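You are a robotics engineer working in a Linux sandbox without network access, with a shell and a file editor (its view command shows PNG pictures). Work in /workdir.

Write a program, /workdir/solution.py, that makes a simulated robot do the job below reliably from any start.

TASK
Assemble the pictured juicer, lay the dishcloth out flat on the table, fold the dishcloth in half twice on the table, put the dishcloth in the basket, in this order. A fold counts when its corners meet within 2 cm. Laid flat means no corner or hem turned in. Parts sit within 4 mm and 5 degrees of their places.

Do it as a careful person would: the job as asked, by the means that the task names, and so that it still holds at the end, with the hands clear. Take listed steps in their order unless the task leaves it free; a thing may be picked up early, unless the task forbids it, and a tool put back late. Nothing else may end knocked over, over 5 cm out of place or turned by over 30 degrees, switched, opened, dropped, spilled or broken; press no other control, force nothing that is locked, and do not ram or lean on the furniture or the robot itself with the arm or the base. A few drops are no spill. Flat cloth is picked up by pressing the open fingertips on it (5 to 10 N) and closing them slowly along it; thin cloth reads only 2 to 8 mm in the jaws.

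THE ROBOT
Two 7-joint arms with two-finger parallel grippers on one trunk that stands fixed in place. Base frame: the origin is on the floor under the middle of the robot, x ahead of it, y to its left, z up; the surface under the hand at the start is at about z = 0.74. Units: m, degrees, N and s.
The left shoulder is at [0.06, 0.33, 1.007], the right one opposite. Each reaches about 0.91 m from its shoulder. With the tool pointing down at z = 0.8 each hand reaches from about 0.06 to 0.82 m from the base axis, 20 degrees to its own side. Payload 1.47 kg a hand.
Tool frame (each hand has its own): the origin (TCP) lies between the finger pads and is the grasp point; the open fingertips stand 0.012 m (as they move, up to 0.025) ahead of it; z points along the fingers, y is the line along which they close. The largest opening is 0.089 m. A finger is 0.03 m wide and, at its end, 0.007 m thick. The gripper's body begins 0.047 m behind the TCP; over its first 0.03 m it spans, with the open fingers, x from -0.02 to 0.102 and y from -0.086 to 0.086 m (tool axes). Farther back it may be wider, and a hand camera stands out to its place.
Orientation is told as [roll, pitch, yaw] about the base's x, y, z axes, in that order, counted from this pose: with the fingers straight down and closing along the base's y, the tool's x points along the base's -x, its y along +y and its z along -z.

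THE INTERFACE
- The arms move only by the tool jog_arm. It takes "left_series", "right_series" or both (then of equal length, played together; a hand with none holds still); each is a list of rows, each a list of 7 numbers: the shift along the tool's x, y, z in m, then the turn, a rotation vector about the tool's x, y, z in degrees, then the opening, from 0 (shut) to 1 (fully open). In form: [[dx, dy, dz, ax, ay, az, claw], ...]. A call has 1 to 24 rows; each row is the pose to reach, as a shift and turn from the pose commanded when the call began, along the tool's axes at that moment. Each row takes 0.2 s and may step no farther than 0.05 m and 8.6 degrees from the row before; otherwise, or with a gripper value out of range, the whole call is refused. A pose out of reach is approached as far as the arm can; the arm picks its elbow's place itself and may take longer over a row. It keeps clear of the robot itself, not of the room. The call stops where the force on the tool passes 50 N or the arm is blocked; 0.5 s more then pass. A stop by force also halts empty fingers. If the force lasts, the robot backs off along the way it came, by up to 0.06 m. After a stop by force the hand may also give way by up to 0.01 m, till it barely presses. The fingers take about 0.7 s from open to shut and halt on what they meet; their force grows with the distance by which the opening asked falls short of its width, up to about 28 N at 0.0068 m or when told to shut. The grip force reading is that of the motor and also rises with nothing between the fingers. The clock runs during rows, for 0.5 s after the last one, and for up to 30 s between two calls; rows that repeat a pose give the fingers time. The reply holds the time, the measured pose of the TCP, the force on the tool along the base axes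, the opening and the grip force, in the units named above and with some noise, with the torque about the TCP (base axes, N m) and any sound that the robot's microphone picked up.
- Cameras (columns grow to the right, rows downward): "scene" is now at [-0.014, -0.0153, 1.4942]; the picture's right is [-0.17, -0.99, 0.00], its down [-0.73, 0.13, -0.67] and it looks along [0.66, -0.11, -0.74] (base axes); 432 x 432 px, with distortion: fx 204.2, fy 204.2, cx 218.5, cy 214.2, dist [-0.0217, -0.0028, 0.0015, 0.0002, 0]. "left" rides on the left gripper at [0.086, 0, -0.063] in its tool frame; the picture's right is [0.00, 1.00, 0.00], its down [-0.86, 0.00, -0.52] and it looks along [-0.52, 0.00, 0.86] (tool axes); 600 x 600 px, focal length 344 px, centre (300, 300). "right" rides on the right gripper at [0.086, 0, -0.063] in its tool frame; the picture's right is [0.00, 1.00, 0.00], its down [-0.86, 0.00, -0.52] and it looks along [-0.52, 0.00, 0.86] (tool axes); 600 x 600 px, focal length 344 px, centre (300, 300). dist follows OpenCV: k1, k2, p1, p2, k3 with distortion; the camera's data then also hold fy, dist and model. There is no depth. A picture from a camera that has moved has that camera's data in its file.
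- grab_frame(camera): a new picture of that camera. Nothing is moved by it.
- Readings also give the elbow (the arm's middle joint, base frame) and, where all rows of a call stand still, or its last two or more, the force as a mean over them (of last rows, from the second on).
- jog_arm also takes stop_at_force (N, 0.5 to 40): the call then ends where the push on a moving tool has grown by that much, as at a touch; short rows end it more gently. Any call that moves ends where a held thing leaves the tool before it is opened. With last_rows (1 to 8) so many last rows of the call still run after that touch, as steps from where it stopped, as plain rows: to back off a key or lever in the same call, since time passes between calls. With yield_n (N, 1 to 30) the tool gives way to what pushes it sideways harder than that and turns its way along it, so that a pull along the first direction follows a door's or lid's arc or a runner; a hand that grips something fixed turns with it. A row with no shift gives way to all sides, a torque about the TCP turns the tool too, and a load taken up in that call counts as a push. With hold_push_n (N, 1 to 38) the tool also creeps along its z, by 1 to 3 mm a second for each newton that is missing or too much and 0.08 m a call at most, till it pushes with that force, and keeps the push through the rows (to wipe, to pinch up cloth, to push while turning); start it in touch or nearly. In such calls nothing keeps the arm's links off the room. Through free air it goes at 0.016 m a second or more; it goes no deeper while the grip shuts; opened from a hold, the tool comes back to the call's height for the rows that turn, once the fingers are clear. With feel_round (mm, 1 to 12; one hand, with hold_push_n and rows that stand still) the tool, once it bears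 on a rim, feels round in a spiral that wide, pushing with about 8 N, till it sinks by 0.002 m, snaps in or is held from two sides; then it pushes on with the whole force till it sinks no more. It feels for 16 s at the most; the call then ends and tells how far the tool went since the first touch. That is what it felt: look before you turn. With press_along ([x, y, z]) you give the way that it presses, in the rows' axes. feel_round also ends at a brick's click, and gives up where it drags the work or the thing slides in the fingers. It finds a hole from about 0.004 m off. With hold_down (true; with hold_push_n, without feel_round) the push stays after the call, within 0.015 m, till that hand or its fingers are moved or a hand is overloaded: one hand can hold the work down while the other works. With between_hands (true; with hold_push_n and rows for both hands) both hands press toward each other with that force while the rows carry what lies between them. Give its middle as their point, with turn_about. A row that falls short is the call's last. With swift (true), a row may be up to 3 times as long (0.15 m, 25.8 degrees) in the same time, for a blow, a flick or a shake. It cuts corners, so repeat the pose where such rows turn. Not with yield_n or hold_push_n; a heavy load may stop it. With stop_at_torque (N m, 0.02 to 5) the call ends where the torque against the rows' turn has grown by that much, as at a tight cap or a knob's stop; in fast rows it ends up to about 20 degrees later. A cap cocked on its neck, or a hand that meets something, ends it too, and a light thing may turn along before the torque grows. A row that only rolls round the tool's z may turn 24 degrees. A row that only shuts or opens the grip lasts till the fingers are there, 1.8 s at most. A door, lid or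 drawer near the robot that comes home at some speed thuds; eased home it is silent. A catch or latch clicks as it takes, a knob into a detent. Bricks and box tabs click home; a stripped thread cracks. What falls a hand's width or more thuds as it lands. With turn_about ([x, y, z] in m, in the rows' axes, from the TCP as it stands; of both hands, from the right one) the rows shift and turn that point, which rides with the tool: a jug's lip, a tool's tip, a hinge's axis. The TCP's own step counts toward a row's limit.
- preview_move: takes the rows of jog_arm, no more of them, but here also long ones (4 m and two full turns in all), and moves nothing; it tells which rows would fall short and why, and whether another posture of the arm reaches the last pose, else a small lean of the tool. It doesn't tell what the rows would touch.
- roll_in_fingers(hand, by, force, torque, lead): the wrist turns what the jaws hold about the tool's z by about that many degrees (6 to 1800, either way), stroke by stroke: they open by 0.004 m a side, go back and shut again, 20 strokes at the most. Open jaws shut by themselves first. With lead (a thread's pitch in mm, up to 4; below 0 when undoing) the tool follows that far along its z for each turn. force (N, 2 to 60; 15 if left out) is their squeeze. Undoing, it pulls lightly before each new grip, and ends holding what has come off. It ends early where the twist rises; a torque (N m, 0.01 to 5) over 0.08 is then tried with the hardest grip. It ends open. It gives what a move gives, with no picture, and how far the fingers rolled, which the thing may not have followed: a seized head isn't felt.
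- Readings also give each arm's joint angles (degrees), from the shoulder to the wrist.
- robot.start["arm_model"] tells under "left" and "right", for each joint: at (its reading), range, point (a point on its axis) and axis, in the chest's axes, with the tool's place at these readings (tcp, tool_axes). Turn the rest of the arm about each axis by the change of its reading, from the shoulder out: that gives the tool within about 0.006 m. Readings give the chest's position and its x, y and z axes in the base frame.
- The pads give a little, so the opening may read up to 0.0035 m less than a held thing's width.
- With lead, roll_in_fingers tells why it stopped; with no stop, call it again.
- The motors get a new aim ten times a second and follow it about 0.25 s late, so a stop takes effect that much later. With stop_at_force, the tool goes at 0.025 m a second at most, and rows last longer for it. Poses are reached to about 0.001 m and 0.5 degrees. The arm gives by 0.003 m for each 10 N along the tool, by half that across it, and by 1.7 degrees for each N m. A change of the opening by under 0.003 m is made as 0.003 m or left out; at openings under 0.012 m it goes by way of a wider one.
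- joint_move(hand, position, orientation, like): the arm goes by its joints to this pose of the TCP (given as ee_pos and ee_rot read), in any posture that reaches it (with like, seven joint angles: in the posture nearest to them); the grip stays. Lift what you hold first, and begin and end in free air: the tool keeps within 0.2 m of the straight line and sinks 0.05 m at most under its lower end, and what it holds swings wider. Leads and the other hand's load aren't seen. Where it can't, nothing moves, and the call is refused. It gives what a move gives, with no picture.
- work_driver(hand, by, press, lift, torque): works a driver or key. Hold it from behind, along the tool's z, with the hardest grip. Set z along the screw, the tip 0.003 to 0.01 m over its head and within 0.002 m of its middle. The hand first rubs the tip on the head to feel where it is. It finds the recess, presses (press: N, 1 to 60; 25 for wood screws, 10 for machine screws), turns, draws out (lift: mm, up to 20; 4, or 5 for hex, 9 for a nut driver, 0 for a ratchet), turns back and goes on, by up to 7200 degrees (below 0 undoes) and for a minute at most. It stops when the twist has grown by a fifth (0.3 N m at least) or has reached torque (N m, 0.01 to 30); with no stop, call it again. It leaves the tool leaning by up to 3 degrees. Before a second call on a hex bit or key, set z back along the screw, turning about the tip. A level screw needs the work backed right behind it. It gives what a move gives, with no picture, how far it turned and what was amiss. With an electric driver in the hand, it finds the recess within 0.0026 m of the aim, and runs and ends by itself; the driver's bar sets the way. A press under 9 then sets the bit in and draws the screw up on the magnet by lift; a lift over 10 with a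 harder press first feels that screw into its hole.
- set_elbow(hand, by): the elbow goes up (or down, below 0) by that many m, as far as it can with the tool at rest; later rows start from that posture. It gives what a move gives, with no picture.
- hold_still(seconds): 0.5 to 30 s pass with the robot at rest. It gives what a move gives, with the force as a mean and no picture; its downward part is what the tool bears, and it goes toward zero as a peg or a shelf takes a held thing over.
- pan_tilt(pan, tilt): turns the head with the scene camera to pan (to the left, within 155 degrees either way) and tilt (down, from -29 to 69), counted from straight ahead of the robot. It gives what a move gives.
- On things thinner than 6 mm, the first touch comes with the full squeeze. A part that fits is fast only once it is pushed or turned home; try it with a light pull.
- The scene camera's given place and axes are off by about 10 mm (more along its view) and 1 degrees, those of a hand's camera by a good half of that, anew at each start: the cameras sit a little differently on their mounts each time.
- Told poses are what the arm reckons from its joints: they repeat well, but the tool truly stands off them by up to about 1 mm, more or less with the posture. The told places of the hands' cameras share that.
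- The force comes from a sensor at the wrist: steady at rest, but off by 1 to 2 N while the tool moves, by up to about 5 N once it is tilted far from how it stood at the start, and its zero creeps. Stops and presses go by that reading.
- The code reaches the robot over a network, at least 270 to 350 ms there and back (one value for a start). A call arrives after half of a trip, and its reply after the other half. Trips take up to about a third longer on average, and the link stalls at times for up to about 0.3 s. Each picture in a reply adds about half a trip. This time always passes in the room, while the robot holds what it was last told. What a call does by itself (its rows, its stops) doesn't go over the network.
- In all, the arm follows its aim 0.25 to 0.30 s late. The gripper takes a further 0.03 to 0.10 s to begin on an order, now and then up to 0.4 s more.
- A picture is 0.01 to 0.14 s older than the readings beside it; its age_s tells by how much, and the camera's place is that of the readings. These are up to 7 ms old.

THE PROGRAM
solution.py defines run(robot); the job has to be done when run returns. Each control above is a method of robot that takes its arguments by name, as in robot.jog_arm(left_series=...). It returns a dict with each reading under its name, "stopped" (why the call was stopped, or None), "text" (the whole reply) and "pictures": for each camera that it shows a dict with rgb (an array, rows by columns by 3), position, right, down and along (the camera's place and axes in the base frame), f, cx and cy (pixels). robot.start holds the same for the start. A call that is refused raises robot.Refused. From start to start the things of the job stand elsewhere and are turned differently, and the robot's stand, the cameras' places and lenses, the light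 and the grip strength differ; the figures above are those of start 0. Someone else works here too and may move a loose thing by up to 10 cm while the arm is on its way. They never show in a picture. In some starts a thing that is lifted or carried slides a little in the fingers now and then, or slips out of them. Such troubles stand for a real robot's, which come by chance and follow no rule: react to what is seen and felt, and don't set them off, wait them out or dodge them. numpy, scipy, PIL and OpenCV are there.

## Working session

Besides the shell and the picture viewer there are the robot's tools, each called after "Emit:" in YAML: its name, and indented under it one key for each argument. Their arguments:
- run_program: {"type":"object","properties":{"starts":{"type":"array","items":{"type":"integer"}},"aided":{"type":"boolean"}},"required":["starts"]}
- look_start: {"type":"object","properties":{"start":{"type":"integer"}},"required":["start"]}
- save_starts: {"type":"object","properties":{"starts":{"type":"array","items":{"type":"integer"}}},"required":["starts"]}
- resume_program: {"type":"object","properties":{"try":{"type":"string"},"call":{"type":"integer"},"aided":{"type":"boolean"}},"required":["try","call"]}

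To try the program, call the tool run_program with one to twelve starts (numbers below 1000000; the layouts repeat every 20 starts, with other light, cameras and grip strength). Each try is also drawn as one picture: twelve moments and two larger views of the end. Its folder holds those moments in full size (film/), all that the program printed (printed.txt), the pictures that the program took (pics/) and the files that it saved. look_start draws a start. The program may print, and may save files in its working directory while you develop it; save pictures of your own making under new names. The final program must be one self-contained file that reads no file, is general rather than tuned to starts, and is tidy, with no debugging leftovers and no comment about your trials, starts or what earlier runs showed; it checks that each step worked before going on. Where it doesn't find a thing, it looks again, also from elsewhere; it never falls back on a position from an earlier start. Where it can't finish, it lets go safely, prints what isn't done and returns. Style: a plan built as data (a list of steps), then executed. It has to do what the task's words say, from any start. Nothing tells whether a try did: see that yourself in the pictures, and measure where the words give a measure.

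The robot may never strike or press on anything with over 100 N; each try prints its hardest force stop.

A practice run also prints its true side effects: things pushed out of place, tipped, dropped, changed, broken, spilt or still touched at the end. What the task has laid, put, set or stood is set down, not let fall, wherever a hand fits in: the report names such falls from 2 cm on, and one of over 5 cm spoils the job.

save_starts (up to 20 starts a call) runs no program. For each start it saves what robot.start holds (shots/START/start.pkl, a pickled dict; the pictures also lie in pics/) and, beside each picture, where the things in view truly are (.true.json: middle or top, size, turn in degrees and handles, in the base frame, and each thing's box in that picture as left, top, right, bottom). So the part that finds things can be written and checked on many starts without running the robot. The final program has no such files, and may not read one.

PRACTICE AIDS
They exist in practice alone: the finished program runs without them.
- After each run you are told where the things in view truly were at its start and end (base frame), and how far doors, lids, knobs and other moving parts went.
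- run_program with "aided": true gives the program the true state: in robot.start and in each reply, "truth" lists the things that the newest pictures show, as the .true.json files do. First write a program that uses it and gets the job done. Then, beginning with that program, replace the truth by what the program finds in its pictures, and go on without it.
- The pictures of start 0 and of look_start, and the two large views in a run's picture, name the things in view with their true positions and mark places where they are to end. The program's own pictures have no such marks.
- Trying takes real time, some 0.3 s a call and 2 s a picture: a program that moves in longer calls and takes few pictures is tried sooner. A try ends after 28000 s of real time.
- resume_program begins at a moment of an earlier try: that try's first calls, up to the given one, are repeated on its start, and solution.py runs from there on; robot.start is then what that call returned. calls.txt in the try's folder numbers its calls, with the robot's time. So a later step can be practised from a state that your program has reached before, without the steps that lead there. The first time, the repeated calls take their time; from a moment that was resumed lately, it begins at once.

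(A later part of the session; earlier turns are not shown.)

```bash
cd /workdir; wc -l src/*.py; cat src/c_juicer.py
```

```text
   525 src/a_base.py
   171 src/b_parts.py
   344 src/c_juicer.py
   273 src/d_outline.py
   681 src/e_cloth.py
    68 src/f_plan.py
  2062 total


# ---------------------------------------------------------------- assembling the juicer

@dataclass(frozen=True)
class Fitting:
    """How a part is taken and where it sits.

    The fingertips reach down to `tips` over its foot and `aside` from its axis, around a
    spot `width` thick.  Seated, its foot is `seat` over the foot of `base`, the part that
    centres it, and has `play` to either side.  It wedges in over the last `taper` of the way.
    """
    part: Part
    base: Part
    seat: float
    tips: float
    width: float
    aside: float = 0.0
    play: float = 0.0
    taper: float = 0.0
    clicks: bool = False


CUP_TAPER = 4.5
HANDLE_BEARING = -90.0
SHOWS_AROUND = {SIEVE: STRAINER, LIME: STRAINER, LEMON: STRAINER, GRIP: DOME}
PITCHES = (0, 7, -7, 14, -14)
PART_SURVEY = (((0.45, 0.3), 0.46, 40, 31), ((0.48, 0.25), 0.42, 90, 10), ((0.45, 0.35), 0.42, 180, 0),
               ((0.5, 0.1), 0.46, 180, -20), ((0.45, 0.15), 0.42, 260, 10))
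CLOTH_SURVEY = (((0.36, -0.5), 0.42, 180, 0), ((0.45, -0.3), 0.42, 180, 0), ((0.6, -0.15), 0.47, 180, -25),
                ((0.5, -0.1), 0.42, 100, 10), ((0.5, -0.15), 0.42, 260, 10), ((0.55, -0.1), 0.48, 320, 31),
                ((0.36, -0.2), 0.46, 180, 31), ((0.36, -0.38), 0.46, 180, 15), ((0.76, -0.4), 0.46, 180, -10),
                ((0.76, -0.24), 0.46, 180, -15))


def survey(body, hand, stations):
    return body.survey(hand, [viewpoint((*xy, TABLE), *rest) for xy, *rest in stations])


def hand_points(tool, opening):
    """Points on the outside of the fingers and under the gripper's body."""
    body = itertools.product(np.linspace(-0.02, 0.102, 7), np.linspace(-0.05, 0.05, 5), [-0.047])
    return np.vstack([*finger_points(opening), *body]) @ axes_of(tool).T + tool[:3]


def carried(tool, start, end, twist=0.0):
    """The tool pose that takes a held part from one sighting to another, twisted on its axis."""
    change = end.axes @ turn(twist * UP) @ start.axes.T
    return pose_of(end.foot + change @ (tool[:3] - start.foot), change @ axes_of(tool))


class Juicer:
    """The parts, where they were last seen, and the left hand's work on them."""

    def __init__(self, body):
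        self.body = body
        self.seen, self.homes, self.stack, self.views = {}, {}, [STAND], []
        self.handle, self.load, self.farthest = HANDLE_BEARING, None, 0.8

    # Looking

    def search(self):
        """Find the stand and the loose parts from high above."""
        self.body.park("right")
        self.views, taken = survey(self.body, "left", PART_SURVEY), []
        for part in PARTS:
            if part is STAND or part not in self.stack:
                seen = scan_rings(part, self.views, np.array([0.5, 0.22, TRAY]), (0.3, 0.44), 0.002, taken)
                log("search", part.name, seen, SPY.foot(part))
                if self.is_likely(seen, 0.5) or part not in self.seen:
                    taken.append((seen.foot, part.radius))
                    self.note(part, replace(seen, foot=np.r_[seen.foot[:2], support(part, self.views, seen)]))
        self.farthest = min(self.farthest, max(seen.foot[0] for seen in self.seen.values()) + 0.11)

    def is_likely(self, seen, score):
        """Whether a sighting fits well, and is not of the pictures on the leaflet behind the parts."""
        return seen.score > score and seen.foot[0] < self.farthest

    def note(self, part, seen):
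        """Remember where a part is; the parts that are assembled move together."""
        shift = np.r_[(seen.foot - self.seen.get(part, seen).foot)[:2], 0]
        if part in self.stack and length(shift) > 0.004:
            for other in self.stack:
                self.seen[other] = replace(self.seen[other], foot=self.seen[other].foot + shift)
        self.seen[part] = seen
        if self.is_loose(part):
            self.homes[part] = seen

    def is_loose(self, part):
        return self.seen[part].foot[2] < TRAY + 0.002

    def from_above(self, part, rolls=(0, 45, -45, 90, -90)):
        """A picture from as straight above a part as the arm can get."""
        body, target = self.body, self.seen[part].foot + part.height * UP
        inward = body.arms["left"].heading(target) + 180
        for slant, roll in itertools.product((0, 15, 30), rolls):
            tool = viewpoint(target, 0.19, inward + roll, slant)
            if body.reaches("left", tool, at_height(tool, max(tool[2], self.level()))):
                self.travel(tool, FULL_OPENING)
                return body.look("left")
        raise Trouble(f"the {part.name} is out of reach")

    def true_up(self):
        """Shift the left camera's mount so that the stand is seen in one place from all sides."""
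        terms, feet = [], []
        for roll in (100, -100, 0):
            view = self.from_above(STAND, (roll, roll / 2, 0))
            seen = fit_rings(STAND, view, scan_rings(STAND, [view], self.seen[STAND].foot, 0.008))
            terms.append(np.c_[np.eye(2), -view.axes[:2, :2]])
            feet.append(seen.foot[:2] - self.seen[STAND].foot[:2])
        terms, feet = np.vstack([*terms, np.diag([0, 0, 0.2, 0.2])]), np.r_[np.ravel(feet), np.zeros(4)]
        answer = np.linalg.lstsq(terms, feet)[0]
        log("true_up", answer, terms @ answer - feet)
        if abs(terms @ answer - feet).max() < 0.001:
            self.body.cameras["left"][0][:2] += answer[2:]

    def locate(self, part):
        """Measure a part from above; look farther afield if it has gone."""
        for _ in range(4):
            view, foot = self.from_above(part), self.seen[part].foot
            near = scan_rings(part, [view], foot, 0.008)
            log("locate", part.name, near, SPY.foot(part))
            if near.score > 0.58:
                self.note(part, fit_rings(part, view, near))
                return view
            taken = [(seen.foot, other.radius) for other, seen in self.seen.items()
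                     if other is not part and not (part in self.stack and other in self.stack)]
            far = scan_rings(part, [view], foot, 0.14, 0.002, taken)
            log("  far", far)
            if not self.is_likely(far, 0.55):
                self.search()
            elif part in self.stack:
                self.note(part, far)
            else:
                self.note(part, replace(far, foot=np.r_[far.foot[:2], support(part, [view], far)]))
        raise Trouble(f"the {part.name} is not to be seen standing anywhere")

    # Moving

    def top(self, parts):
        return max(self.seen[part].foot[2] + part.height for part in parts)

    def level(self):
        """The height at which the empty hand clears all parts."""
        return self.top(self.seen) + 0.06

    def travel(self, goal, opening=None, hanging=0.0):
        """Take the left hand to a pose, over all the parts on the way."""
        self.body.travel("left", goal, self.level() + hanging, opening)

    def clearance(self, part, tool, opening):
        points, least = hand_points(tool, opening), 0.015
        for other, seen in self.seen.items():
            if other is not part:
                radius = 0.092 if other is CUP else other.radius
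                beside = np.linalg.norm(points[:, :2] - seen.foot[:2], axis=1) - radius
                least = min(least, np.maximum(beside, points[:, 2] - seen.foot[2] - other.height).min())
        return least

    def grasps(self, fitting, views):
        """Ways to take an upright part, as (side, yaw, lean, yaw at its seat)."""
        part, level = fitting.part, np.zeros(2)
        if part is CUP:
            handle = handle_bearing(views, self.seen[part])
            return [(handle + 180, handle + flip, toward(handle) * CUP_TAPER, HANDLE_BEARING + flip)
                    for flip in (-90, 90)]
        if part is SIEVE:
            tab = tab_bearing(views, self.seen[part])
            return [(side, side, level, self.handle + 180) for side in (tab, tab + 180)]
        return [(0, yaw, level, self.handle + 180) for yaw in range(0, 360, 15)]

    def choose_grasp(self, fitting, views, opening):
        """The reachable grasp with the most room, and the hand's yaw at the part's seat."""
        part, arm, choices = fitting.part, self.body.arms["left"], []
        for (side, yaw, lean, seat_yaw), pitch in itertools.product(self.grasps(fitting, views), PITCHES):
            tips = fitting.tips + FINGER_WIDTH / 2 * abs(toward(pitch)[1])
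            tool = tips_at(fitting.aside * toward(side), tips, yaw, lean + pitch * toward(yaw), fitting.width)
            tool = carried(tool, Sighting(np.zeros(3)), self.seen[part])
            rolls = abs(arm.roll(tool)) + abs(arm.roll(pose(self.seen[STAND].foot, 0, seat_yaw)))
            camera_to_leaflet = max(0.3, -toward(yaw)[0]) * (part is SIEVE)
            merit = (self.clearance(part, tool, opening) - 0.02 * camera_to_leaflet - 1e-5 * rolls
                     - 0.001 * abs(pitch))
            choices.append((merit, tool, seat_yaw))
        for _, tool, seat_yaw in sorted(choices, key=lambda choice: -choice[0]):
            if self.body.reaches("left", tool, at_height(tool, self.level() + fitting.tips)):
                return tool, seat_yaw
        raise Trouble(f"the {part.name} is out of reach")

    def holds(self):
        return self.body.opening["left"] == 0 and self.body.width("left") > 0.0007

    def let_go(self, fitting, seen):
        body = self.body
        body.grip("left", fitting.width + 0.008, rows=2)
        self.seen[fitting.part], self.load = seen, None
        body.move("left", at_height(body.aim["left"], seen.foot[2] + fitting.part.height + 0.045))

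    def take(self, fitting):
        """Grasp a part and lift it; tell how it is held, or None if that has not worked."""
        body, part = self.body, fitting.part
        above = self.locate(part)
        seen, opening = self.seen[part], fitting.width + (0.022 if fitting.width < 0.02 else 0.014)
        tool, _ = self.choose_grasp(fitting, [above, *self.views], opening)
        self.travel(at_height(tool, seen.foot[2] + part.height + 0.085), FULL_OPENING)
        slanted = body.look("left")
        again = fit_rings(part, slanted, seen)
        log("take", seen, again, SPY.foot(part))
        if again.score < 0.4 or length(again.foot - seen.foot) > 0.004:
            return None
        tool, seat_yaw = self.choose_grasp(fitting, [above, slanted], opening)
        body.settle("left", np.r_[at_height(tool, max(tool[2], seen.foot[2] + part.height + 0.034)), opening])
        if body.move("left", tool, stop_at_force=6):
            return None
        body.grip("left", 0, rows=4)
        if not -0.0033 < body.width("left") - fitting.width < 0.0022:
            body.grip("left", opening)
            return None
        grasp = body.tool("left")
        if not fitting.aside:
            closing = axes_of(grasp)[:, 1]
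            seen = replace(seen, foot=seen.foot - closing * (closing @ (seen.foot - grasp[:3])))
        log("held", seen, SPY.foot(part))
        self.load = fitting, carried(grasp, seen, self.homes[part])
        body.move("left", shifted(body.aim["left"], z=0.02), step=0.01)
        return grasp, seen, seat_yaw

    def seat_of(self, fitting):
        """Where a part belongs: on its base, and as near the stand's axis as its play allows."""
        foot = self.seen[fitting.base].foot + fitting.seat * UP
        off = (self.seen[STAND].foot - foot)[:2]
        return Sighting(foot + np.r_[unit(off) * min(length(off), fitting.play), 0])

    def lower(self, seat, force=4):
        """Lower the held part till it bears; tell how far short of its seat that is."""
        self.body.move("left", shifted(seat, z=-0.008), stop_at_force=force, step=0.003)
        return self.body.tool("left")[2] - seat[2]

    def insert(self, fitting, seat):
        """Lower the held part into its seat, feeling for it if it lands on a rim."""
        body, slack = self.body, 0.006 if fitting.clicks else 0.0025
        short = self.lower(seat)
        log("touch", round(short * 1000, 1), SPY.foot(fitting.part), SPY.foot(fitting.base))
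        if slack < short < fitting.taper and self.holds():
            short = self.lower(seat, force=9)
            log("pushed", round(short * 1000, 1), SPY.foot(fitting.part), SPY.foot(fitting.base))
        if slack < short < 0.03 and self.holds():
            body.move("left", body.aim["left"], wait=3, hold_push_n=9, feel_round=5)
            body.move("left", shifted(body.aim["left"], z=0.003))
            short = self.lower(at_height(body.aim["left"], seat[2]))
            log("felt", round(short * 1000, 1), SPY.foot(fitting.part), SPY.foot(fitting.base))
        return -0.004 < short < slack and self.holds()

    def put(self, fitting, grasp, held, seat_yaw):
        """Set the held part in its seat, or back where it stood if it does not go in."""
        body, goal = self.body, self.seat_of(fitting)
        seat = carried(grasp, held, goal, seat_yaw - grasp[5])
        over = shifted(seat, z=self.top(self.stack) - goal.foot[2] + 0.022)
        self.travel(over, hanging=fitting.tips)
        body.settle("left", over)
        if self.holds() and self.insert(fitting, seat):
            self.let_go(fitting, goal)
            return True
        self.put_back()
        return False

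    def put_back(self):
        """Set a part that is still in the hand back where it stood."""
        if self.load and self.holds():
            fitting, tool = self.load
            with suppress(Trouble):
                self.travel(shifted(tool, z=0.035), hanging=fitting.tips + 0.015)
            self.lower(tool)
            self.let_go(fitting, self.homes[fitting.part])
        self.load = None

    def press(self, fitting):
        """Press a part home with the shut fingertips; tell whether it is home."""
        body, seen = self.body, self.seen[fitting.part]
        tool = tips_at(seen.foot, seen.foot[2] + fitting.part.height, body.aim["left"][5])
        for force in (28, 36):
            self.travel(shifted(tool, z=0.03), 0.0)
            body.settle("left", shifted(tool, z=0.01))
            body.move("left", shifted(tool, z=-0.016), stop_at_force=force, step=0.002)
            clicked, short = body.heard_click(), body.tool("left")[2] - tool[2]
            log("press", round(short * 1000, 1), clicked, SPY.foot(fitting.part))
            body.move("left", shifted(tool, z=0.02))
            if clicked:
                return True
        return abs(short) < 0.002

    def righted(self, part):
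        """A picture from above a part; if the strainer shows askew in it, its high side is pressed down first."""
        for _ in range(3):
            view = self.from_above(part)
            seen = fit_rings(STRAINER, view, self.seen[STRAINER], 5)
            log("   tilt", seen, SPY.foot(STRAINER))
            if length(seen.tilt) < 4.5:
                break
            high = seen.foot + seen.axes @ np.r_[0.054 * unit(across(seen.tilt)), STRAINER.height]
            tool = tips_at(high, high[2], 180 + wrap(bearing(seen.tilt), 180))
            self.travel(shifted(tool, z=0.02), 0.0)
            self.body.move("left", shifted(tool, z=-0.016), stop_at_force=8, step=0.003)
            self.body.move("left", shifted(tool, z=0.03))
        return view

    def sits(self, fitting):
        """Whether the part is seen in its place."""
        part, goal = fitting.part, self.seen[fitting.base].foot + fitting.seat * UP
        view = self.righted(part) if part in (STRAINER, SIEVE) else self.from_above(part)
        seen = self.seen[part] = fit_rings(part, view, scan_rings(part, [view], goal, 0.012))
        log("sits", seen, SPY.foot(part))
        if part is CUP:
            self.handle = handle_bearing([view], seen)
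        if part in SHOWS_AROUND:
            around = SHOWS_AROUND[part]
            self.note(around, fit_rings(around, view, self.seen[around]))
            log("   around", self.seen[around], SPY.foot(around))
            goal[:2] = self.seen[around].foot[:2]
        return seen.score > 0.5 and length(seen.foot - goal) < 0.004

    def fit(self, fitting):
        """Put one part on the juicer."""
        log("=====", fitting.part.name)
        for attempt in range(6):
            if (attempt or fitting.base is STAND) and self.is_loose(fitting.part):
                self.locate(self.stack[-1])
            taken = self.take(fitting)
            if (taken and self.put(fitting, *taken) and (not fitting.clicks or self.press(fitting))
                    and self.sits(fitting)):
                self.stack.append(fitting.part)
                return
            log("RETRY", SPY.foot(fitting.part))
        raise Trouble(f"the {fitting.part.name} does not sit in its place")


FITTINGS = (
    Fitting(CUP, STAND, seat=0.016, tips=0.05, width=0.0056, aside=0.0507, taper=0.009),
    Fitting(STRAINER, CUP, seat=0.063, tips=0.006, width=0.01, play=0.001),
    Fitting(SIEVE, STRAINER, seat=0.004, tips=0.007, width=0.004, aside=0.03, play=0.0005),
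    Fitting(LIME, STRAINER, seat=0.004, tips=0.005, width=0.038, taper=0.018, clicks=True),
    Fitting(LEMON, LIME, seat=0.0, tips=0.005, width=0.058),
    Fitting(DOME, STRAINER, seat=0.016, tips=0.0555, width=0.012, play=0.001),
    Fitting(GRIP, DOME, seat=0.0545, tips=0.006, width=0.029, taper=0.015, clicks=True),
)
```

```bash
cd /workdir; cat src/b_parts.py; cat dev/build.sh; cat dev/ed.py
```

```text
# ---------------------------------------------------------------- finding the juicer's parts

TRAY = TABLE + 0.004


@dataclass(frozen=True)
class Part:
    """A round part.  Its rings are given by radius and height over its foot, in mm.

    edges are (radius, height, weight); a weight below zero marks a ring of radial slots.
    patches are (colour, radius, height, weight); below zero, the colour must be absent.
    """
    name: str
    radius: float
    height: float
    edges: tuple
    patches: tuple


STAND = Part("stand", 0.066, 0.028,
             ((59.5, 27.5, 0.35), (53.25, 27, 0.25), (65, 12, 0.2), (66, 0, 0.2), (51, 16, 0.2)),
             (("green", 56, 28, 0.4), ("green", 62, 14, 0.4), ("green", 76, 14, -0.8)))
CUP = Part("cup", 0.0555, 0.075, ((55.5, 75, 0.4), (52, 74.5, 0.4), (47, 5, 0.3), (50, 0.5, 0.3)),
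           (("pale", 20, 5, 0.2),))
STRAINER = Part("strainer", 0.06, 0.026,
                ((60.25, 15.5, 0.3), (50.25, 25.5, 0.2), (53.25, 25, 0.15), (46.75, 4, 0.1),
                 (36, 4, -0.35)),
                (("pale", 20, 4, 0.15), ("pale", 56, 16, 0.15)))
SIEVE = Part("sieve", 0.045, 0.026, ((45.25, 2, 0.45), (31, 2.5, 0.45), (38.25, 3, -0.1)),
             (("orange", 32.5, 2, 0.3), ("orange", 43.5, 2, 0.3), ("orange", 20, 2, -0.3),
              ("orange", 54, 2, -0.3)))
LIME = Part("lime cone", 0.019, 0.034, ((19.25, 8, 0.8), (8, 26.5, 0.1), (2, 33.5, 0.1)),
            (("green", 14, 15, 0.4), ("green", 3, 30, 0.2), ("green", 27, 8, -0.6)))
LEMON = Part("lemon cone", 0.029, 0.054, ((29, 10, 0.85), (2, 54, 0.15)),
             (("yellow", 23, 20, 0.4), ("yellow", 8, 42, 0.2), ("yellow", 39, 8, -0.6)))
DOME = Part("dome", 0.0595, 0.069,
            ((59, 30.5, 0.35), (39.75, 51, 0.3), (12, 54, 0.4), (5, 68.5, 0.2)),
            (("pale", 25, 51, 0.2),))
GRIP = Part("grip", 0.0145, 0.023, ((15, 15, 0.45), (12.25, 22, 0.55)),
            (("yellow", 10, 23, 0.6), ("yellow", 23, 15, -0.6)))
PARTS = (STAND, LEMON, SIEVE, LIME, GRIP, STRAINER, DOME, CUP)


@dataclass(frozen=True)
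class Sighting:
    """The middle of a part's foot, its lean as a rotation vector, and how well it fitted."""
    foot: np.ndarray
    score: float = 0.0
    tilt: tuple = (0.0, 0.0)

    @property
    def axes(self):
        return turn([*self.tilt, 0.0])


def circle(count):
    angles = np.linspace(0, 2 * np.pi, count, endpoint=False)
    return np.column_stack([np.cos(angles), np.sin(angles), np.zeros(count)])


SPOKES = circle(90)


def ring_kernels(radius, step):
    """Filters that average along a ring: plainly, and against its doubled normal angle."""
    reach = math.ceil(radius / step) + 1
    x, y = np.mgrid[-reach:reach + 1, -reach:reach + 1]
    weight = np.maximum(0, 1 - abs(np.hypot(x, y) - radius / step))
    weight, angle = weight / weight.sum(), np.arctan2(x, y)
    return [(weight * wave).astype(np.float32) for wave in (1, np.cos(2 * angle), np.sin(2 * angle))]


def scan_rings(part, views, foot, reach, step=0.0015, taken=()):
    """The place within reach of a foot, and at its height, where the part fits best.

    It does not stand in the places that are taken, given as (foot, radius).
    """
    margin = part.radius + 0.014
    grid = Map(foot, np.add(reach, margin), step)
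    total, count = 0, 0
    for view in views:
        score = 0
        for radius, z, weight in part.edges:
            field = edge_field(grid.of(view, view.light, foot[2] + z / 1000), 0.02)
            _, cosine, sine = ring_kernels(radius / 1000, step)
            score += weight * (cv2.filter2D(field[..., 0], -1, cosine)
                               + cv2.filter2D(field[..., 1], -1, sine))
        for colour, radius, z, weight in part.patches:
            seen = grid.of(view, view.colours[colour], foot[2] + z / 1000)
            score += weight * cv2.filter2D(seen, -1, ring_kernels(radius / 1000, step)[0])
        unhidden = grid.of(view, view.unhidden, foot[2] + part.height / 2)
        shown = cv2.blur(unhidden, (2 * round(part.radius / step) + 1,) * 2) ** 2
        total, count = total + shown * score, count + shown
    scores = np.where((abs(grid.xy - foot[:2]) <= reach).all(2), total / (count + 0.3), -1)
    for other, radius in taken:
        scores[np.linalg.norm(grid.xy - other[:2], axis=2) < radius] = -1
    return Sighting(np.r_[grid.peak(scores), foot[2]], float(scores.max()))


def ring_score(part, view, field, seen):
    """How well the part's rings, where it is supposed to be, lie on a view's edges."""
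    radii, heights, weights = np.array(part.edges, float).T
    points = (radii[:, None, None] * SPOKES + heights[:, None, None] * UP) / 1000 @ seen.axes.T + seen.foot
    pixels, edge = view.pixels(points), view.sample(field, points)
    run = np.roll(pixels, 1, 1) - np.roll(pixels, -1, 1)
    angle = 2 * np.arctan2(run[..., 0], -run[..., 1])
    return weights @ (edge[..., 0] * np.cos(angle) + edge[..., 1] * np.sin(angle)).mean(1)


def fit_rings(part, view, guess, free=2):
    """Lay the part's rings on a view's edges; two free numbers fit its place, five also its height and lean."""
    scale = np.array([0.001, 0.001, 0.001, 1.0, 1.0])
    numbers = np.r_[guess.foot, guess.tilt] / scale

    def sighting(values):
        values = np.r_[values, numbers[free:]] * scale
        return Sighting(values[:3], tilt=tuple(values[3:].tolist()))

    for blur, stride in ((2.0, 1.5), (0.6, 0.4)):
        field = cv2.GaussianBlur(view.edges, (0, 0), blur)
        simplex = numbers[:free] + stride * np.vstack([np.zeros(free), np.eye(free)])
        best = minimize(lambda values: -ring_score(part, view, field, sighting(values)), numbers[:free],
                        method="Nelder-Mead", options={"initial_simplex": simplex, "xatol": 0.04, "fatol": 1e-3})
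        numbers[:free] = best.x
    return replace(sighting(best.x), score=-float(best.fun))


def sag(part, view, seen):
    """How much lower than supposed a part shows."""
    field, depths = cv2.GaussianBlur(view.edges, (0, 0), 1.5), np.arange(-0.003, 0.016, 0.0004)
    scores = [ring_score(part, view, field, replace(seen, foot=seen.foot - depth * UP)) for depth in depths]
    return depths[np.argmax(scores)]


def best_bearing(views, images, seen, points, weights):
    """The turn about a part's axis at which weighted points (mm) meet the highest values."""
    angles = np.arange(-180, 180, 0.5)
    places = np.einsum("tab,pb->tpa", turn(angles[:, None] * UP), np.array(points) / 1000)
    places = places @ seen.axes.T + seen.foot
    score = 0
    for view, image in zip(views, images):
        shown = view.sample(view.unhidden, places).min(1) > 0.9
        if shown.any():
            values = view.sample(image, places) @ weights
            score += np.where(shown, values - np.median(values[shown]), 0)
    return float(angles[np.argmax(score)])


def handle_bearing(views, cup):
    """Where the cup's white handle points."""
    path = ((62, 64), (68, 64), (74, 63), (80, 60), (84, 52), (85, 44))
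    points = [(r, side, z) for side in (-2, 2, -13, 13) for r, z in path]
    images = [view.light[..., 2].copy() for view in views]
    return best_bearing(views, images, cup, points, np.repeat([1, 1, -1, -1], len(path)))


def tab_bearing(views, sieve):
    """Where one of the sieve's two upright tabs stands."""
    points = list(itertools.product((-43, -40, -37, -34, 34, 37, 40, 43), (-1, 1), (9, 14, 19, 24)))
    images = [np.clip(view.tint[0], 0.3, 0.9) for view in views]
    return best_bearing(views, images, sieve, points, np.ones(len(points)))


def support(part, views, seen):
    """The height of what a part stands on: the bare table or the tray."""
    around = np.r_[seen.foot[:2], TABLE] + circle(36) * (part.radius + 0.012)
    wood, pale = (sum(view.sample(view.colours[name], around).sum() for view in views)
                  for name in ("wood", "pale"))
    return TABLE if wood > pale else TRAY
#!/bin/bash
# build.sh [experiment file]: with a file, a practice build; without, the final program
cd /workdir
if [ -n "$1" ]; then cat src/*.py dev/hook.py "$1" > solution.py; else cat src/*.py | grep -v '^ *log(' > solution.py; fi
python3 -m py_compile solution.py && rm -rf __pycache__
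class Ed:
    def __init__(s,f): s.f='/workdir/'+f; s.s=open(s.f).read()
    def between(s,a,b):
        assert s.s.count(a)==1,(s.s.count(a),a); i=s.s.index(a); return s.s[i:s.s.index(b,i)] if b else s.s[i:]
    def rep(s,old,new):
        assert s.s.count(old)==1,(s.s.count(old),old[:70]); s.s=s.s.replace(old,new); open(s.f,'w').write(s.s)
    def cut(s,a,b,new): s.rep(s.between(a,b),new)
```

```bash
cd /workdir; cat src/a_base.py
```

```text
"""Assemble the juicer, spread the dishcloth, fold it twice and lay it in the basket.

Lengths are in metres and angles in degrees, in the base frame.  A tool pose is the
vector [x, y, z, lean_x, lean_y, yaw]: the fingers point down, turned by yaw, and then
lean toward the level direction (lean_x, lean_y) by that vector's length.
"""
import itertools
import math
from contextlib import suppress
from dataclasses import dataclass, replace
from functools import cached_property, partial
from typing import Callable

import cv2
import numpy as np
from scipy.ndimage import gaussian_filter1d
from scipy.optimize import least_squares, minimize
from scipy.spatial.transform import Rotation

TABLE = 0.74
HIGH = 1.12
CLEAR = TABLE + 0.27
FULL_OPENING = 0.0888
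FINGER_WIDTH = 0.03
HANDS = ("left", "right")
UP = np.array([0.0, 0.0, 1.0])
FINGERS_DOWN = np.diag([-1.0, 1.0, -1.0])
CAMERA_PLACE = np.array([0.086, 0.0, -0.063])
CAMERA_PITCH = 31.1
CAMERA_AXES = np.array([[0, -0.856, -0.517], [1, 0, 0], [0, -0.517, 0.856]])
WRIST_REACH = (0.16, 0.637)
EXTRA_LEANS = sorted(range(-45, 64, 3), key=abs)


class Trouble(Exception):
    """A step has not worked."""


# ---------------------------------------------------------------- geometry

def length(vector):
    return float(np.linalg.norm(vector))


def unit(vector):
    return np.asarray(vector, float) / (length(vector) + 1e-12)


def toward(angle):
    return np.array([math.cos(math.radians(angle)), math.sin(math.radians(angle))])


def bearing(vector):
    return math.degrees(math.atan2(vector[1], vector[0]))


def across(vector):
    """A level vector turned to the left by a right angle."""
    return np.array([-vector[1], vector[0]])


def wrap(angle, span=360.0):
    return (angle + span / 2) % span - span / 2


def turn(vector):
    return Rotation.from_rotvec(np.radians(vector)).as_matrix()


def pose(xy, z, yaw, lean=(0.0, 0.0)):
    return np.array([xy[0], xy[1], z, lean[0], lean[1], yaw], float)


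def shifted(start, xy=(0.0, 0.0), z=0.0):
    return start + pose(xy, z, 0.0)


def at_height(start, z):
    return shifted(start, z=z - start[2])


def axes_of(tool):
    """The tool's x, y and z as columns."""
    return turn([tool[4], -tool[3], 0.0]) @ turn(UP * tool[5]) @ FINGERS_DOWN


def pose_of(position, axes):
    lean = unit(axes[:2, 2]) * math.degrees(math.acos(np.clip(-axes[2, 2], -1, 1)))
    upright = turn([-lean[1], lean[0], 0.0]) @ axes
    return pose(position, position[2], bearing(-upright[:, 0]), lean)


def tip_ahead(opening):
    """How far the fingertips stand ahead of the tool's origin."""
    return float(np.interp(opening, [0, 0.036, 0.058, 0.075, FULL_OPENING],
                           [0.0257, 0.025, 0.0215, 0.017, 0.012]))


def finger_points(opening):
    """Points on the outside of each finger, in the tool's axes."""
    return np.array([[(x * FINGER_WIDTH / 2, side * (opening / 2 + thick), tip_ahead(opening) - back)
                      for x in (-1, 0, 1)
                      for back, thick in ((0, 0), (0, 0.007), (0.02, 0.012), (0.04, 0.024), (0.059, 0.042),
                                          (0.059, 0))] for side in (-1, 1)])


def tips_at(xy, z, yaw, lean=(0.0, 0.0), opening=0.0):
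    """The tool pose that puts the middle between the fingertips at this place."""
    tool = pose(xy, z, yaw, lean)
    tool[:3] -= tip_ahead(opening) * axes_of(tool)[:, 2]
    return tool


def viewpoint(target, distance, yaw, slant=0.0):
    """The tool pose whose camera looks at a point, this far slanted from the vertical."""
    tool = pose(target, target[2], yaw, toward(yaw) * (slant - CAMERA_PITCH))
    tool[:3] -= axes_of(tool) @ (CAMERA_PLACE + distance * CAMERA_AXES[:, 2])
    return tool


# ---------------------------------------------------------------- pictures

def ramp(value, low, high):
    return np.clip((value - low) / (high - low), 0, 1)


class View:
    """A picture, with its camera's place corrected by the fitted mount."""

    def __init__(self, picture, mount=np.zeros(6), cast=(0.0, 0.0), opening=FULL_OPENING):
        told = np.column_stack([picture["right"], picture["down"], picture["along"]])
        self.place = picture["position"] + told @ mount[:3]
        self.axes = told @ turn(mount[3:])
        self.focal = np.array([picture["f"], picture.get("fy", picture["f"])])
        self.centre = np.array([picture["cx"], picture["cy"]]) - 0.5
        self.rgb = np.ascontiguousarray(picture["rgb"])
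        self.cast = cast
        self.fingers = picture["position"] + (finger_points(opening) - CAMERA_PLACE) @ CAMERA_AXES @ told.T
        if picture.get("dist") is not None:
            lens = np.diag([*self.focal, 1.0])
            lens[:2, 2] = self.centre
            self.rgb = cv2.undistort(self.rgb, lens, np.array(picture["dist"], float))

    def pixels(self, points):
        seen = (points - self.place) @ self.axes
        return seen[..., :2] / np.maximum(seen[..., 2:], 1e-3) * self.focal + self.centre

    def rays(self, pixels):
        flat = (np.asarray(pixels, float) - self.centre) / self.focal
        return np.concatenate([flat, np.ones_like(flat[..., :1])], -1) @ self.axes.T

    def sample(self, image, points):
        """The values of an image of this view where the points appear, zero outside."""
        pixels = self.pixels(points).astype(np.float32)
        values = cv2.remap(image, pixels.reshape(-1, *pixels.shape[-2:]), None, cv2.INTER_LINEAR)
        return values.reshape(pixels.shape[:-1] + image.shape[2:])

    @cached_property
    def light(self):
        return np.log(cv2.GaussianBlur(self.rgb.astype(np.float32), (0, 0), 0.8) + 6)

    @cached_property
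    def edges(self):
        return edge_field(self.light, 0.04)

    @cached_property
    def unhidden(self):
        """One where the room shows, zero on the fingers and the gripper's body."""
        hidden = np.zeros(self.rgb.shape[:2], np.float32)
        hidden[-50:] = 1
        for finger in self.pixels(self.fingers).astype(np.int32):
            cv2.fillConvexPoly(hidden, cv2.convexHull(finger), 1)
        return 1 - cv2.dilate(hidden, np.ones((25, 25)))

    @cached_property
    def tint(self):
        """Red over green and green over blue, as logarithms, without the colour cast."""
        red, green, blue = cv2.split(self.light)
        return red - green - self.cast[0], green - blue - self.cast[1]

    @cached_property
    def colours(self):
        """For each colour, how surely each pixel has it."""
        warm, gold = self.tint
        lit = ramp(self.light.max(2), 3.3, 3.7)
        ranges = {
            "green": ramp(warm, 0.05, -0.08) * ramp(gold, 0.2, 0.35),
            "yellow": ramp(warm, 0.0, 0.08) * ramp(gold - 1.43 * warm, 0.25, 0.5),
            "orange": ramp(warm, 0.5, 0.62) * ramp(gold - 0.5 * warm, -0.1, 0.05),
            "red": ramp(warm - gold, 0.1, 0.34),
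            "wicker": ramp(gold - warm, 0.2, 0.36) * ramp(warm, 0.12, 0.22),
            "pale": ramp(np.hypot(warm - 0.08, gold - 0.14), 0.3, 0.2),
            "wood": ramp(np.hypot(warm - 0.4, gold - 0.57), 0.3, 0.2),
        }
        return {name: (share * lit).astype(np.float32) for name, share in ranges.items()}


def edge_field(light, faint):
    """Cosine and sine of twice the edges' normal angle, weighted by their distinctness."""
    gx = cv2.Sobel(light, cv2.CV_32F, 1, 0, scale=0.125)
    gy = cv2.Sobel(light, cv2.CV_32F, 0, 1, scale=0.125)
    xx, yy, xy = (gx * gx).sum(2), (gy * gy).sum(2), (gx * gy).sum(2)
    size = np.sqrt(xx + yy) + 1e-6
    return np.dstack([xx - yy, 2 * xy]) / (size * (size + faint))[..., None]


def colour_cast(pictures):
    """How far the camera shifts the tint of the wooden top."""
    tints = np.concatenate([np.dstack(View(picture).tint)[:360:4, ::4].reshape(-1, 2) for picture in pictures])
    wood = tints[(tints[:, 0] > 0.18) & (tints[:, 0] < 0.6) & (tints[:, 1] > 0.32)]
    return tuple(float(shift) for shift in np.median(wood, 0) - (0.42, 0.6))


def fit_mount(pictures):
    """The shift and turn of a hand's camera that make the rays of common features meet."""
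    views = [View(picture) for picture in pictures]
    sift, features = cv2.SIFT_create(nfeatures=1500, contrastThreshold=0.02), []
    for view in views:
        grey = cv2.cvtColor(view.rgb, cv2.COLOR_RGB2GRAY)
        lit = cv2.erode((cv2.blur(grey, (5, 5)) > 30).astype(np.uint8), np.ones((9, 9), np.uint8))
        keys, marks = sift.detectAndCompute(grey, lit)
        if len(keys) > 10:
            rays = view.rays(np.array([key.pt for key in keys]) - 0.25) @ view.axes
            features.append((view, rays, np.sqrt(marks / marks.sum(1, keepdims=True))))
    pairs = [((a[0].place, b[0].place), (a[0].axes, b[0].axes), (a[1][m.queryIdx], b[1][m.trainIdx]))
             for a, b in itertools.combinations(features, 2)
             for m, second in cv2.BFMatcher().knnMatch(a[2], b[2], k=2)
             if m.distance < 0.8 * second.distance]
    if len(pairs) < 60:
        raise Trouble("the camera shows too little to be calibrated")
    places, axes, rays = (np.array(column) for column in zip(*pairs))

    def meet(mount):
        origin = places + axes @ mount[:3]
        way = np.einsum("npab,npb->npa", axes @ turn(mount[3:]), rays)
        base, normal = origin[:, 1] - origin[:, 0], np.cross(way[:, 0], way[:, 1])
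        size = np.linalg.norm(normal, axis=1) + 1e-9
        depth = (np.cross(base, way[:, 1]) * normal).sum(1) / size ** 2
        return (base * normal).sum(1) / size, origin[:, 0, 2] + depth * way[:, 0, 2], size

    mount, spread = np.zeros(6), np.array([0.005] * 3 + [0.6] * 3)
    for gate in (0.025, 0.008, 0.003, 0.0015):
        miss, height, size = meet(mount)
        good = (abs(miss) < gate) & (height > TABLE - 0.04) & (height < TABLE + 0.3) & (size > 0.05)
        mount = least_squares(lambda m: np.r_[meet(m)[0][good], 0.0005 * m / spread], mount,
                              loss="soft_l1", f_scale=gate / 4, x_scale=spread).x
    return mount


class Map:
    """A level grid of points; rows run along x and columns along y."""

    def __init__(self, centre, half, step):
        self.step = step
        self.origin = np.asarray(centre[:2], float) - half
        counts = np.ceil(2 * np.broadcast_to(half, 2) / step).astype(int) + 1
        self.xy = self.origin + step * np.moveaxis(np.indices(counts), 0, -1)

    def of(self, view, image, z):
        return view.sample(image, np.dstack([self.xy, np.full(self.xy.shape[:2], z)]))

    def peak(self, image):
        return self.xy[np.unravel_index(np.argmax(image), image.shape)]


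# ---------------------------------------------------------------- the robot

class Arm:
    """The kinematics of one arm."""

    def __init__(self, start, hand):
        model = start["arm_model"][hand]
        chest, origin = np.array(start["chest axes"]).T, np.array(start["chest position"])
        self.sign = 1 if hand == "left" else -1
        self.angles = np.array(model["at"], float)
        self.low, self.high = np.array(model["range"], float).T
        self.points = np.array(model["point"]) @ chest.T + origin
        self.hinges = np.array([unit(chest @ axis) for axis in model["axis"]])
        self.tcp = chest @ model["tcp"] + origin
        self.axes = Rotation.from_matrix(chest @ np.array(model["tool_axes"]).T).as_matrix()
        wrist = (self.tcp - self.points[5]) @ self.axes
        self.wrist_back, self.wrist_aside = wrist[2], length(wrist[:2])

    def heading(self, xy):
        return bearing(np.asarray(xy[:2]) - self.points[0, :2])

    def roll(self, tool):
        """How far the wrist is rolled from the middle of its range."""
        return wrap(tool[5] - self.heading(tool) - 180)

    def strain(self, tool):
        """By how much the wrist would be too far from the shoulder, or too near to it."""
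        hand = (tool[:3] - self.points[0]) @ axes_of(tool)
        span = math.hypot(hand[2] - self.wrist_back, length(hand[:2]) - self.wrist_aside)
        return max(span - WRIST_REACH[1], WRIST_REACH[0] - span, 0.0)

    def leaning(self, xy, z, yaw, lean=(0.0, 0.0), opening=0.0):
        """The pose with the fingertips at a place, leaning as much more as the reach needs."""
        outward = toward(self.heading(xy))
        tools = [tips_at(xy, z, yaw, lean + extra * outward, opening) for extra in EXTRA_LEANS]
        return min(tools, key=self.strain)

    def nearest(self, tool):
        """The pose itself, or the nearest one in line with the shoulder that does not strain the arm."""
        inward = -0.01 * toward(self.heading(tool))
        return min((shifted(tool, count * inward) for count in sorted(range(-10, 20), key=abs)), key=self.strain)

    def arc(self, start, end):
        """Poses that lead round the shoulder from one pose to another."""
        shoulder, ends = self.points[0, :2], []
        for tool in (start, end):
            ends.append([length(tool[:2] - shoulder), self.heading(tool), *tool[2:5], self.roll(tool)])
        count = 1 + int(abs(ends[1][1] - ends[0][1]) / 25)
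        return [pose(shoulder + radius * toward(heading), z, heading + 180 + roll, lean)
                for radius, heading, z, *lean, roll in np.linspace(*ends, count + 1)[1:]]

    def solve(self, tool, margin=2.0, elbow_out=0.0):
        """Joint angles for a pose with the elbow up and this far outward, or None if out of reach."""
        angles = np.array([-self.sign * self.heading(tool), 10, 0, 110, 0, 60,
                           np.clip(self.sign * self.roll(tool), -165, 165)], float)
        angles += elbow_out * np.array([-300, 200, 350, 0, -200, 0, 0])
        wanted, outward = axes_of(tool), np.r_[toward(self.heading(tool) + 90 * self.sign), 0]
        for count in range(70):
            axes, shift, points, hinges = np.eye(3), np.zeros(3), [], []
            for point, hinge, step in zip(self.points, self.hinges,
                                          turn(self.hinges * (angles - self.angles)[:, None])):
                points.append(axes @ point + shift)
                hinges.append(axes @ hinge)
                axes = axes @ step
                shift = points[-1] - axes @ point
            tcp = axes @ self.tcp + shift
            twist = Rotation.from_matrix(wanted @ (axes @ self.axes).T).as_rotvec()
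            miss = np.r_[tool[:3] - tcp, 0.3 * twist]
            if count > 12 and length(miss) < 5e-4:
                return angles
            jacobian = np.vstack([np.cross(hinges, tcp - np.array(points)).T, 0.3 * np.array(hinges).T])
            inverse = jacobian.T @ np.linalg.inv(jacobian @ jacobian.T + 4e-4 * np.eye(6))
            change = np.degrees(inverse @ miss)
            if count < 40:
                wish = -angles * [0, 0, 0.3, 0, 0.1, 0, 0]
                if elbow_out:
                    sway = np.cross(hinges[:3], points[3] - np.array(points[:3])) @ outward
                    wish = np.r_[1500 * sway * (elbow_out - outward @ (points[3] - points[0])), np.zeros(4)]
                change += (np.eye(7) - inverse @ jacobian) @ wish
            change *= min(1, 17 / (abs(change).max() + 1e-9))
            angles = np.clip(angles + change, self.low + margin, self.high - margin)
        return None


class Body:
    """The robot, moved by poses in the base frame."""

    def __init__(self, robot):
        self.robot, self.reading = robot, robot.start
        self.arms = {hand: Arm(robot.start, hand) for hand in HANDS}
        self.opening = {hand: self.width(hand) for hand in HANDS}
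        self.aim = {hand: self.tool(hand) for hand in HANDS}
        self.cameras = {}

    def tool(self, hand):
        """The measured pose, with its yaw counted along the wrist's range."""
        arm = self.arms[hand]
        axes = Rotation.from_euler("xyz", self.reading[hand + "_ee_rot"], degrees=True).as_matrix()
        tool = pose_of(np.array(self.reading[hand + "_ee_pos"], float), axes @ FINGERS_DOWN)
        rough = arm.heading(tool) + 180 + arm.sign * self.reading[hand + "_joint angles"][6]
        tool[5] = rough + wrap(tool[5] - rough)
        return tool

    def width(self, hand):
        return self.reading[hand + "_grip_width"]

    def force(self, hand):
        return np.array(self.reading.get(hand + "_mean force", self.reading[hand + "_wrist_force"]))

    def heard_click(self):
        return any(sound in str(self.reading.get("heard")) for sound in ("snap", "click"))

    def reaches(self, hand, *tools):
        arm = self.arms[hand]
        return all(abs(arm.roll(tool)) < 165 and arm.solve(tool, 4.0) is not None for tool in tools)

    def rows(self, ways, step):
        """Cut the ways into rows that the hands play together."""
        rows = {hand: [np.r_[self.aim[hand], self.opening[hand]]] for hand in ways}
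        for goals in zip(*ways.values()):
            spans = {}
            for hand, goal in zip(ways, goals):
                arm, last = self.arms[hand], rows[hand][-1]
                span = np.r_[goal, last[6]][:7] - last
                span[5] = wrap(span[5])
                if abs(span[5]) > 20:
                    span[5] = arm.heading(goal) + 180 + arm.roll(goal) - last[5]
                spans[hand] = span
            count = max(math.ceil(max(length(span[:3]) / step, (length(span[3:5]) + abs(span[5])) / 8.4, 1))
                        for span in spans.values())
            for hand, span in spans.items():
                rows[hand] += list(np.linspace(rows[hand][-1], rows[hand][-1] + span, count + 1)[1:])
        return {hand: series[1:] for hand, series in rows.items()}

    def follow(self, ways, step=0.04, wait=0, **options):
        """Lead the hands through equally many poses each; tell whether they were stopped.

        A seventh number in a pose is the opening to reach with it.
        """
        rows = {hand: series + series[-1:] * wait for hand, series in self.rows(ways, step).items()}
        for first in range(0, max(map(len, rows.values())), 24):
            series = {}
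            for hand in ways:
                base, axes = self.aim[hand], axes_of(self.aim[hand])
                series[hand + "_series"] = [
                    [*((row[:3] - base[:3]) @ axes).tolist(),
                     *Rotation.from_matrix(axes.T @ axes_of(row)).as_rotvec(degrees=True).tolist(),
                     float(np.clip(row[6] / FULL_OPENING, 0, 1))] for row in rows[hand][first:first + 24]]
            self.reading = self.robot.jog_arm(**series, **options)
            for hand in ways:
                self.note_end(hand, rows[hand][first:first + 24], options)
            if self.halted():
                break
        return self.halted()

    def halted(self):
        return bool(self.reading["stopped"]) or "out of reach" in self.reading["text"]

    def note_end(self, hand, rows, options=()):
        """Keep track of the commanded pose, which the next call's rows count from."""
        tool, end = self.tool(hand), rows[-1].copy()
        if self.halted():
            way = np.array([np.r_[self.aim[hand], self.opening[hand]], *rows])
            way = np.linspace(way[:-1], way[1:], 50, axis=1).reshape(-1, 7)[::-1]
            end = way[np.argmin(np.linalg.norm((way[:, :6] - tool) * [1, 1, 1, 0.001, 0.001, 0.001], axis=1))]
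        unloaded = tool[:3] - 0.0003 * self.force(hand) * (length(self.force(hand)) > 3)
        if "feel_round" in options:
            end[:3] = unloaded
        elif "hold_push_n" in options:
            along = axes_of(self.aim[hand]) @ options.get("press_along", UP)
            end[:3] += along * (along @ (unloaded - end[:3]))
        if length(end[:3] - unloaded) > 0.004 or length(end[3:6] - tool[3:]) > 3:
            end[:6] = np.r_[unloaded, tool[3:]]
        self.aim[hand], self.opening[hand] = end[:6], end[6]

    def move(self, hand, *goals, **options):
        return self.follow({hand: goals}, **options)

    def settle(self, hand, goal):
        """Go to a pose in free air and take up what is left of the miss."""
        self.move(hand, goal, wait=1)
        for _ in range(2):
            miss = self.tool(hand)[:3] - goal[:3]
            if length(miss) < 0.0009:
                break
            self.aim[hand][:3] += 0.7 * miss
            self.move(hand, goal, wait=1)

    def grip(self, hand, opening, rows=1):
        openings = np.linspace(self.opening[hand], opening, rows + 1)[1:]
        self.move(hand, *(np.r_[self.aim[hand], each] for each in openings), wait=2)

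    def rise(self, hand, z=HIGH):
        """Take a hand straight up; if it sticks while still low, try farther out or nearer to the table's middle."""
        outward, onward = (0, 0.04 * self.arms[hand].sign), (math.copysign(0.04, 0.4 - self.aim[hand][0]), 0)
        for aside in ((0, 0), outward, onward, outward, onward):
            tool = shifted(self.aim[hand], aside)
            if tool[2] < z - 0.01:
                self.move(hand, tool, *(self.arms[hand].nearest(at_height(tool, each))
                                        for each in (min(z, tool[2] + 0.05), z)))
            if self.aim[hand][2] > min(z, CLEAR) - 0.01:
                return
        raise Trouble(f"the {hand} hand cannot rise")

    def swing(self, hand, goal, elbow_out=0.0):
        """Go by the joints, high above the table, into the posture with the elbow up."""
        self.rise(hand, min(HIGH, goal[2]))
        angles = self.arms[hand].solve(goal, elbow_out=elbow_out)
        if angles is None:
            raise Trouble(f"the {hand} hand cannot reach a pose")
        told = Rotation.from_matrix(axes_of(goal) @ FINGERS_DOWN).as_euler("xyz", degrees=True)
        try:
            self.reading = self.robot.joint_move(hand=hand, position=goal[:3].tolist(),
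                                                 orientation=told.tolist(), like=angles.tolist())
        except self.robot.Refused:
            self.move(hand, goal)
        else:
            self.aim[hand] = self.tool(hand)
            self.note_end(hand, [np.r_[goal[:5], self.aim[hand][5] + wrap(goal[5] - self.aim[hand][5]),
                                       self.opening[hand]]])

    def travel(self, hand, goal, level, opening=None):
        """Take a hand to a pose by way of a height that clears what is in between."""
        arm = self.arms[hand]
        start, end = (arm.nearest(at_height(tool, max(level, tool[2]))) for tool in (self.aim[hand], goal))
        way = [start, start] if self.aim[hand][2] < level - 0.005 else []
        way += arm.arc(start, end)
        way[-1] = np.r_[end, self.opening[hand] if opening is None else opening]
        if self.move(hand, *way, goal):
            self.swing(hand, arm.nearest(at_height(goal, max(goal[2], level + 0.08))))
            if self.move(hand, np.r_[goal, way[-1][6]]):
                raise Trouble(f"the {hand} hand is held up on its way")

    def park(self, hand):
        """Take a hand up, away from the other one and out to its own side."""
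        arm = self.arms[hand]
        self.rise(hand)
        if length(self.aim["left"][:3] - self.aim["right"][:3]) < 0.45:
            self.move(hand, arm.nearest(shifted(self.aim[hand], (0, 0.15 * arm.sign))))
        self.swing(hand, pose((0.3, 0.55 * arm.sign), HIGH, 180))

    def picture(self, camera):
        return self.robot.grab_frame(camera=camera)["pictures"][camera]

    def look(self, hand):
        return View(self.picture(hand), *self.cameras[hand], self.width(hand))

    def survey(self, hand, viewpoints):
        """Pictures from several poses; the first survey also calibrates the camera."""
        pictures = []
        for tool in viewpoints:
            self.swing(hand, tool)
            if self.opening[hand] < FULL_OPENING - 0.004:
                self.grip(hand, FULL_OPENING)
            if self.width(hand) < FULL_OPENING / 2:
                raise Trouble(f"the {hand} hand's fingers do not open")
            pictures.append(self.picture(hand))
        if hand not in self.cameras:
            self.cameras[hand] = fit_mount(pictures), colour_cast(pictures)
        return [View(picture, *self.cameras[hand]) for picture in pictures]
```

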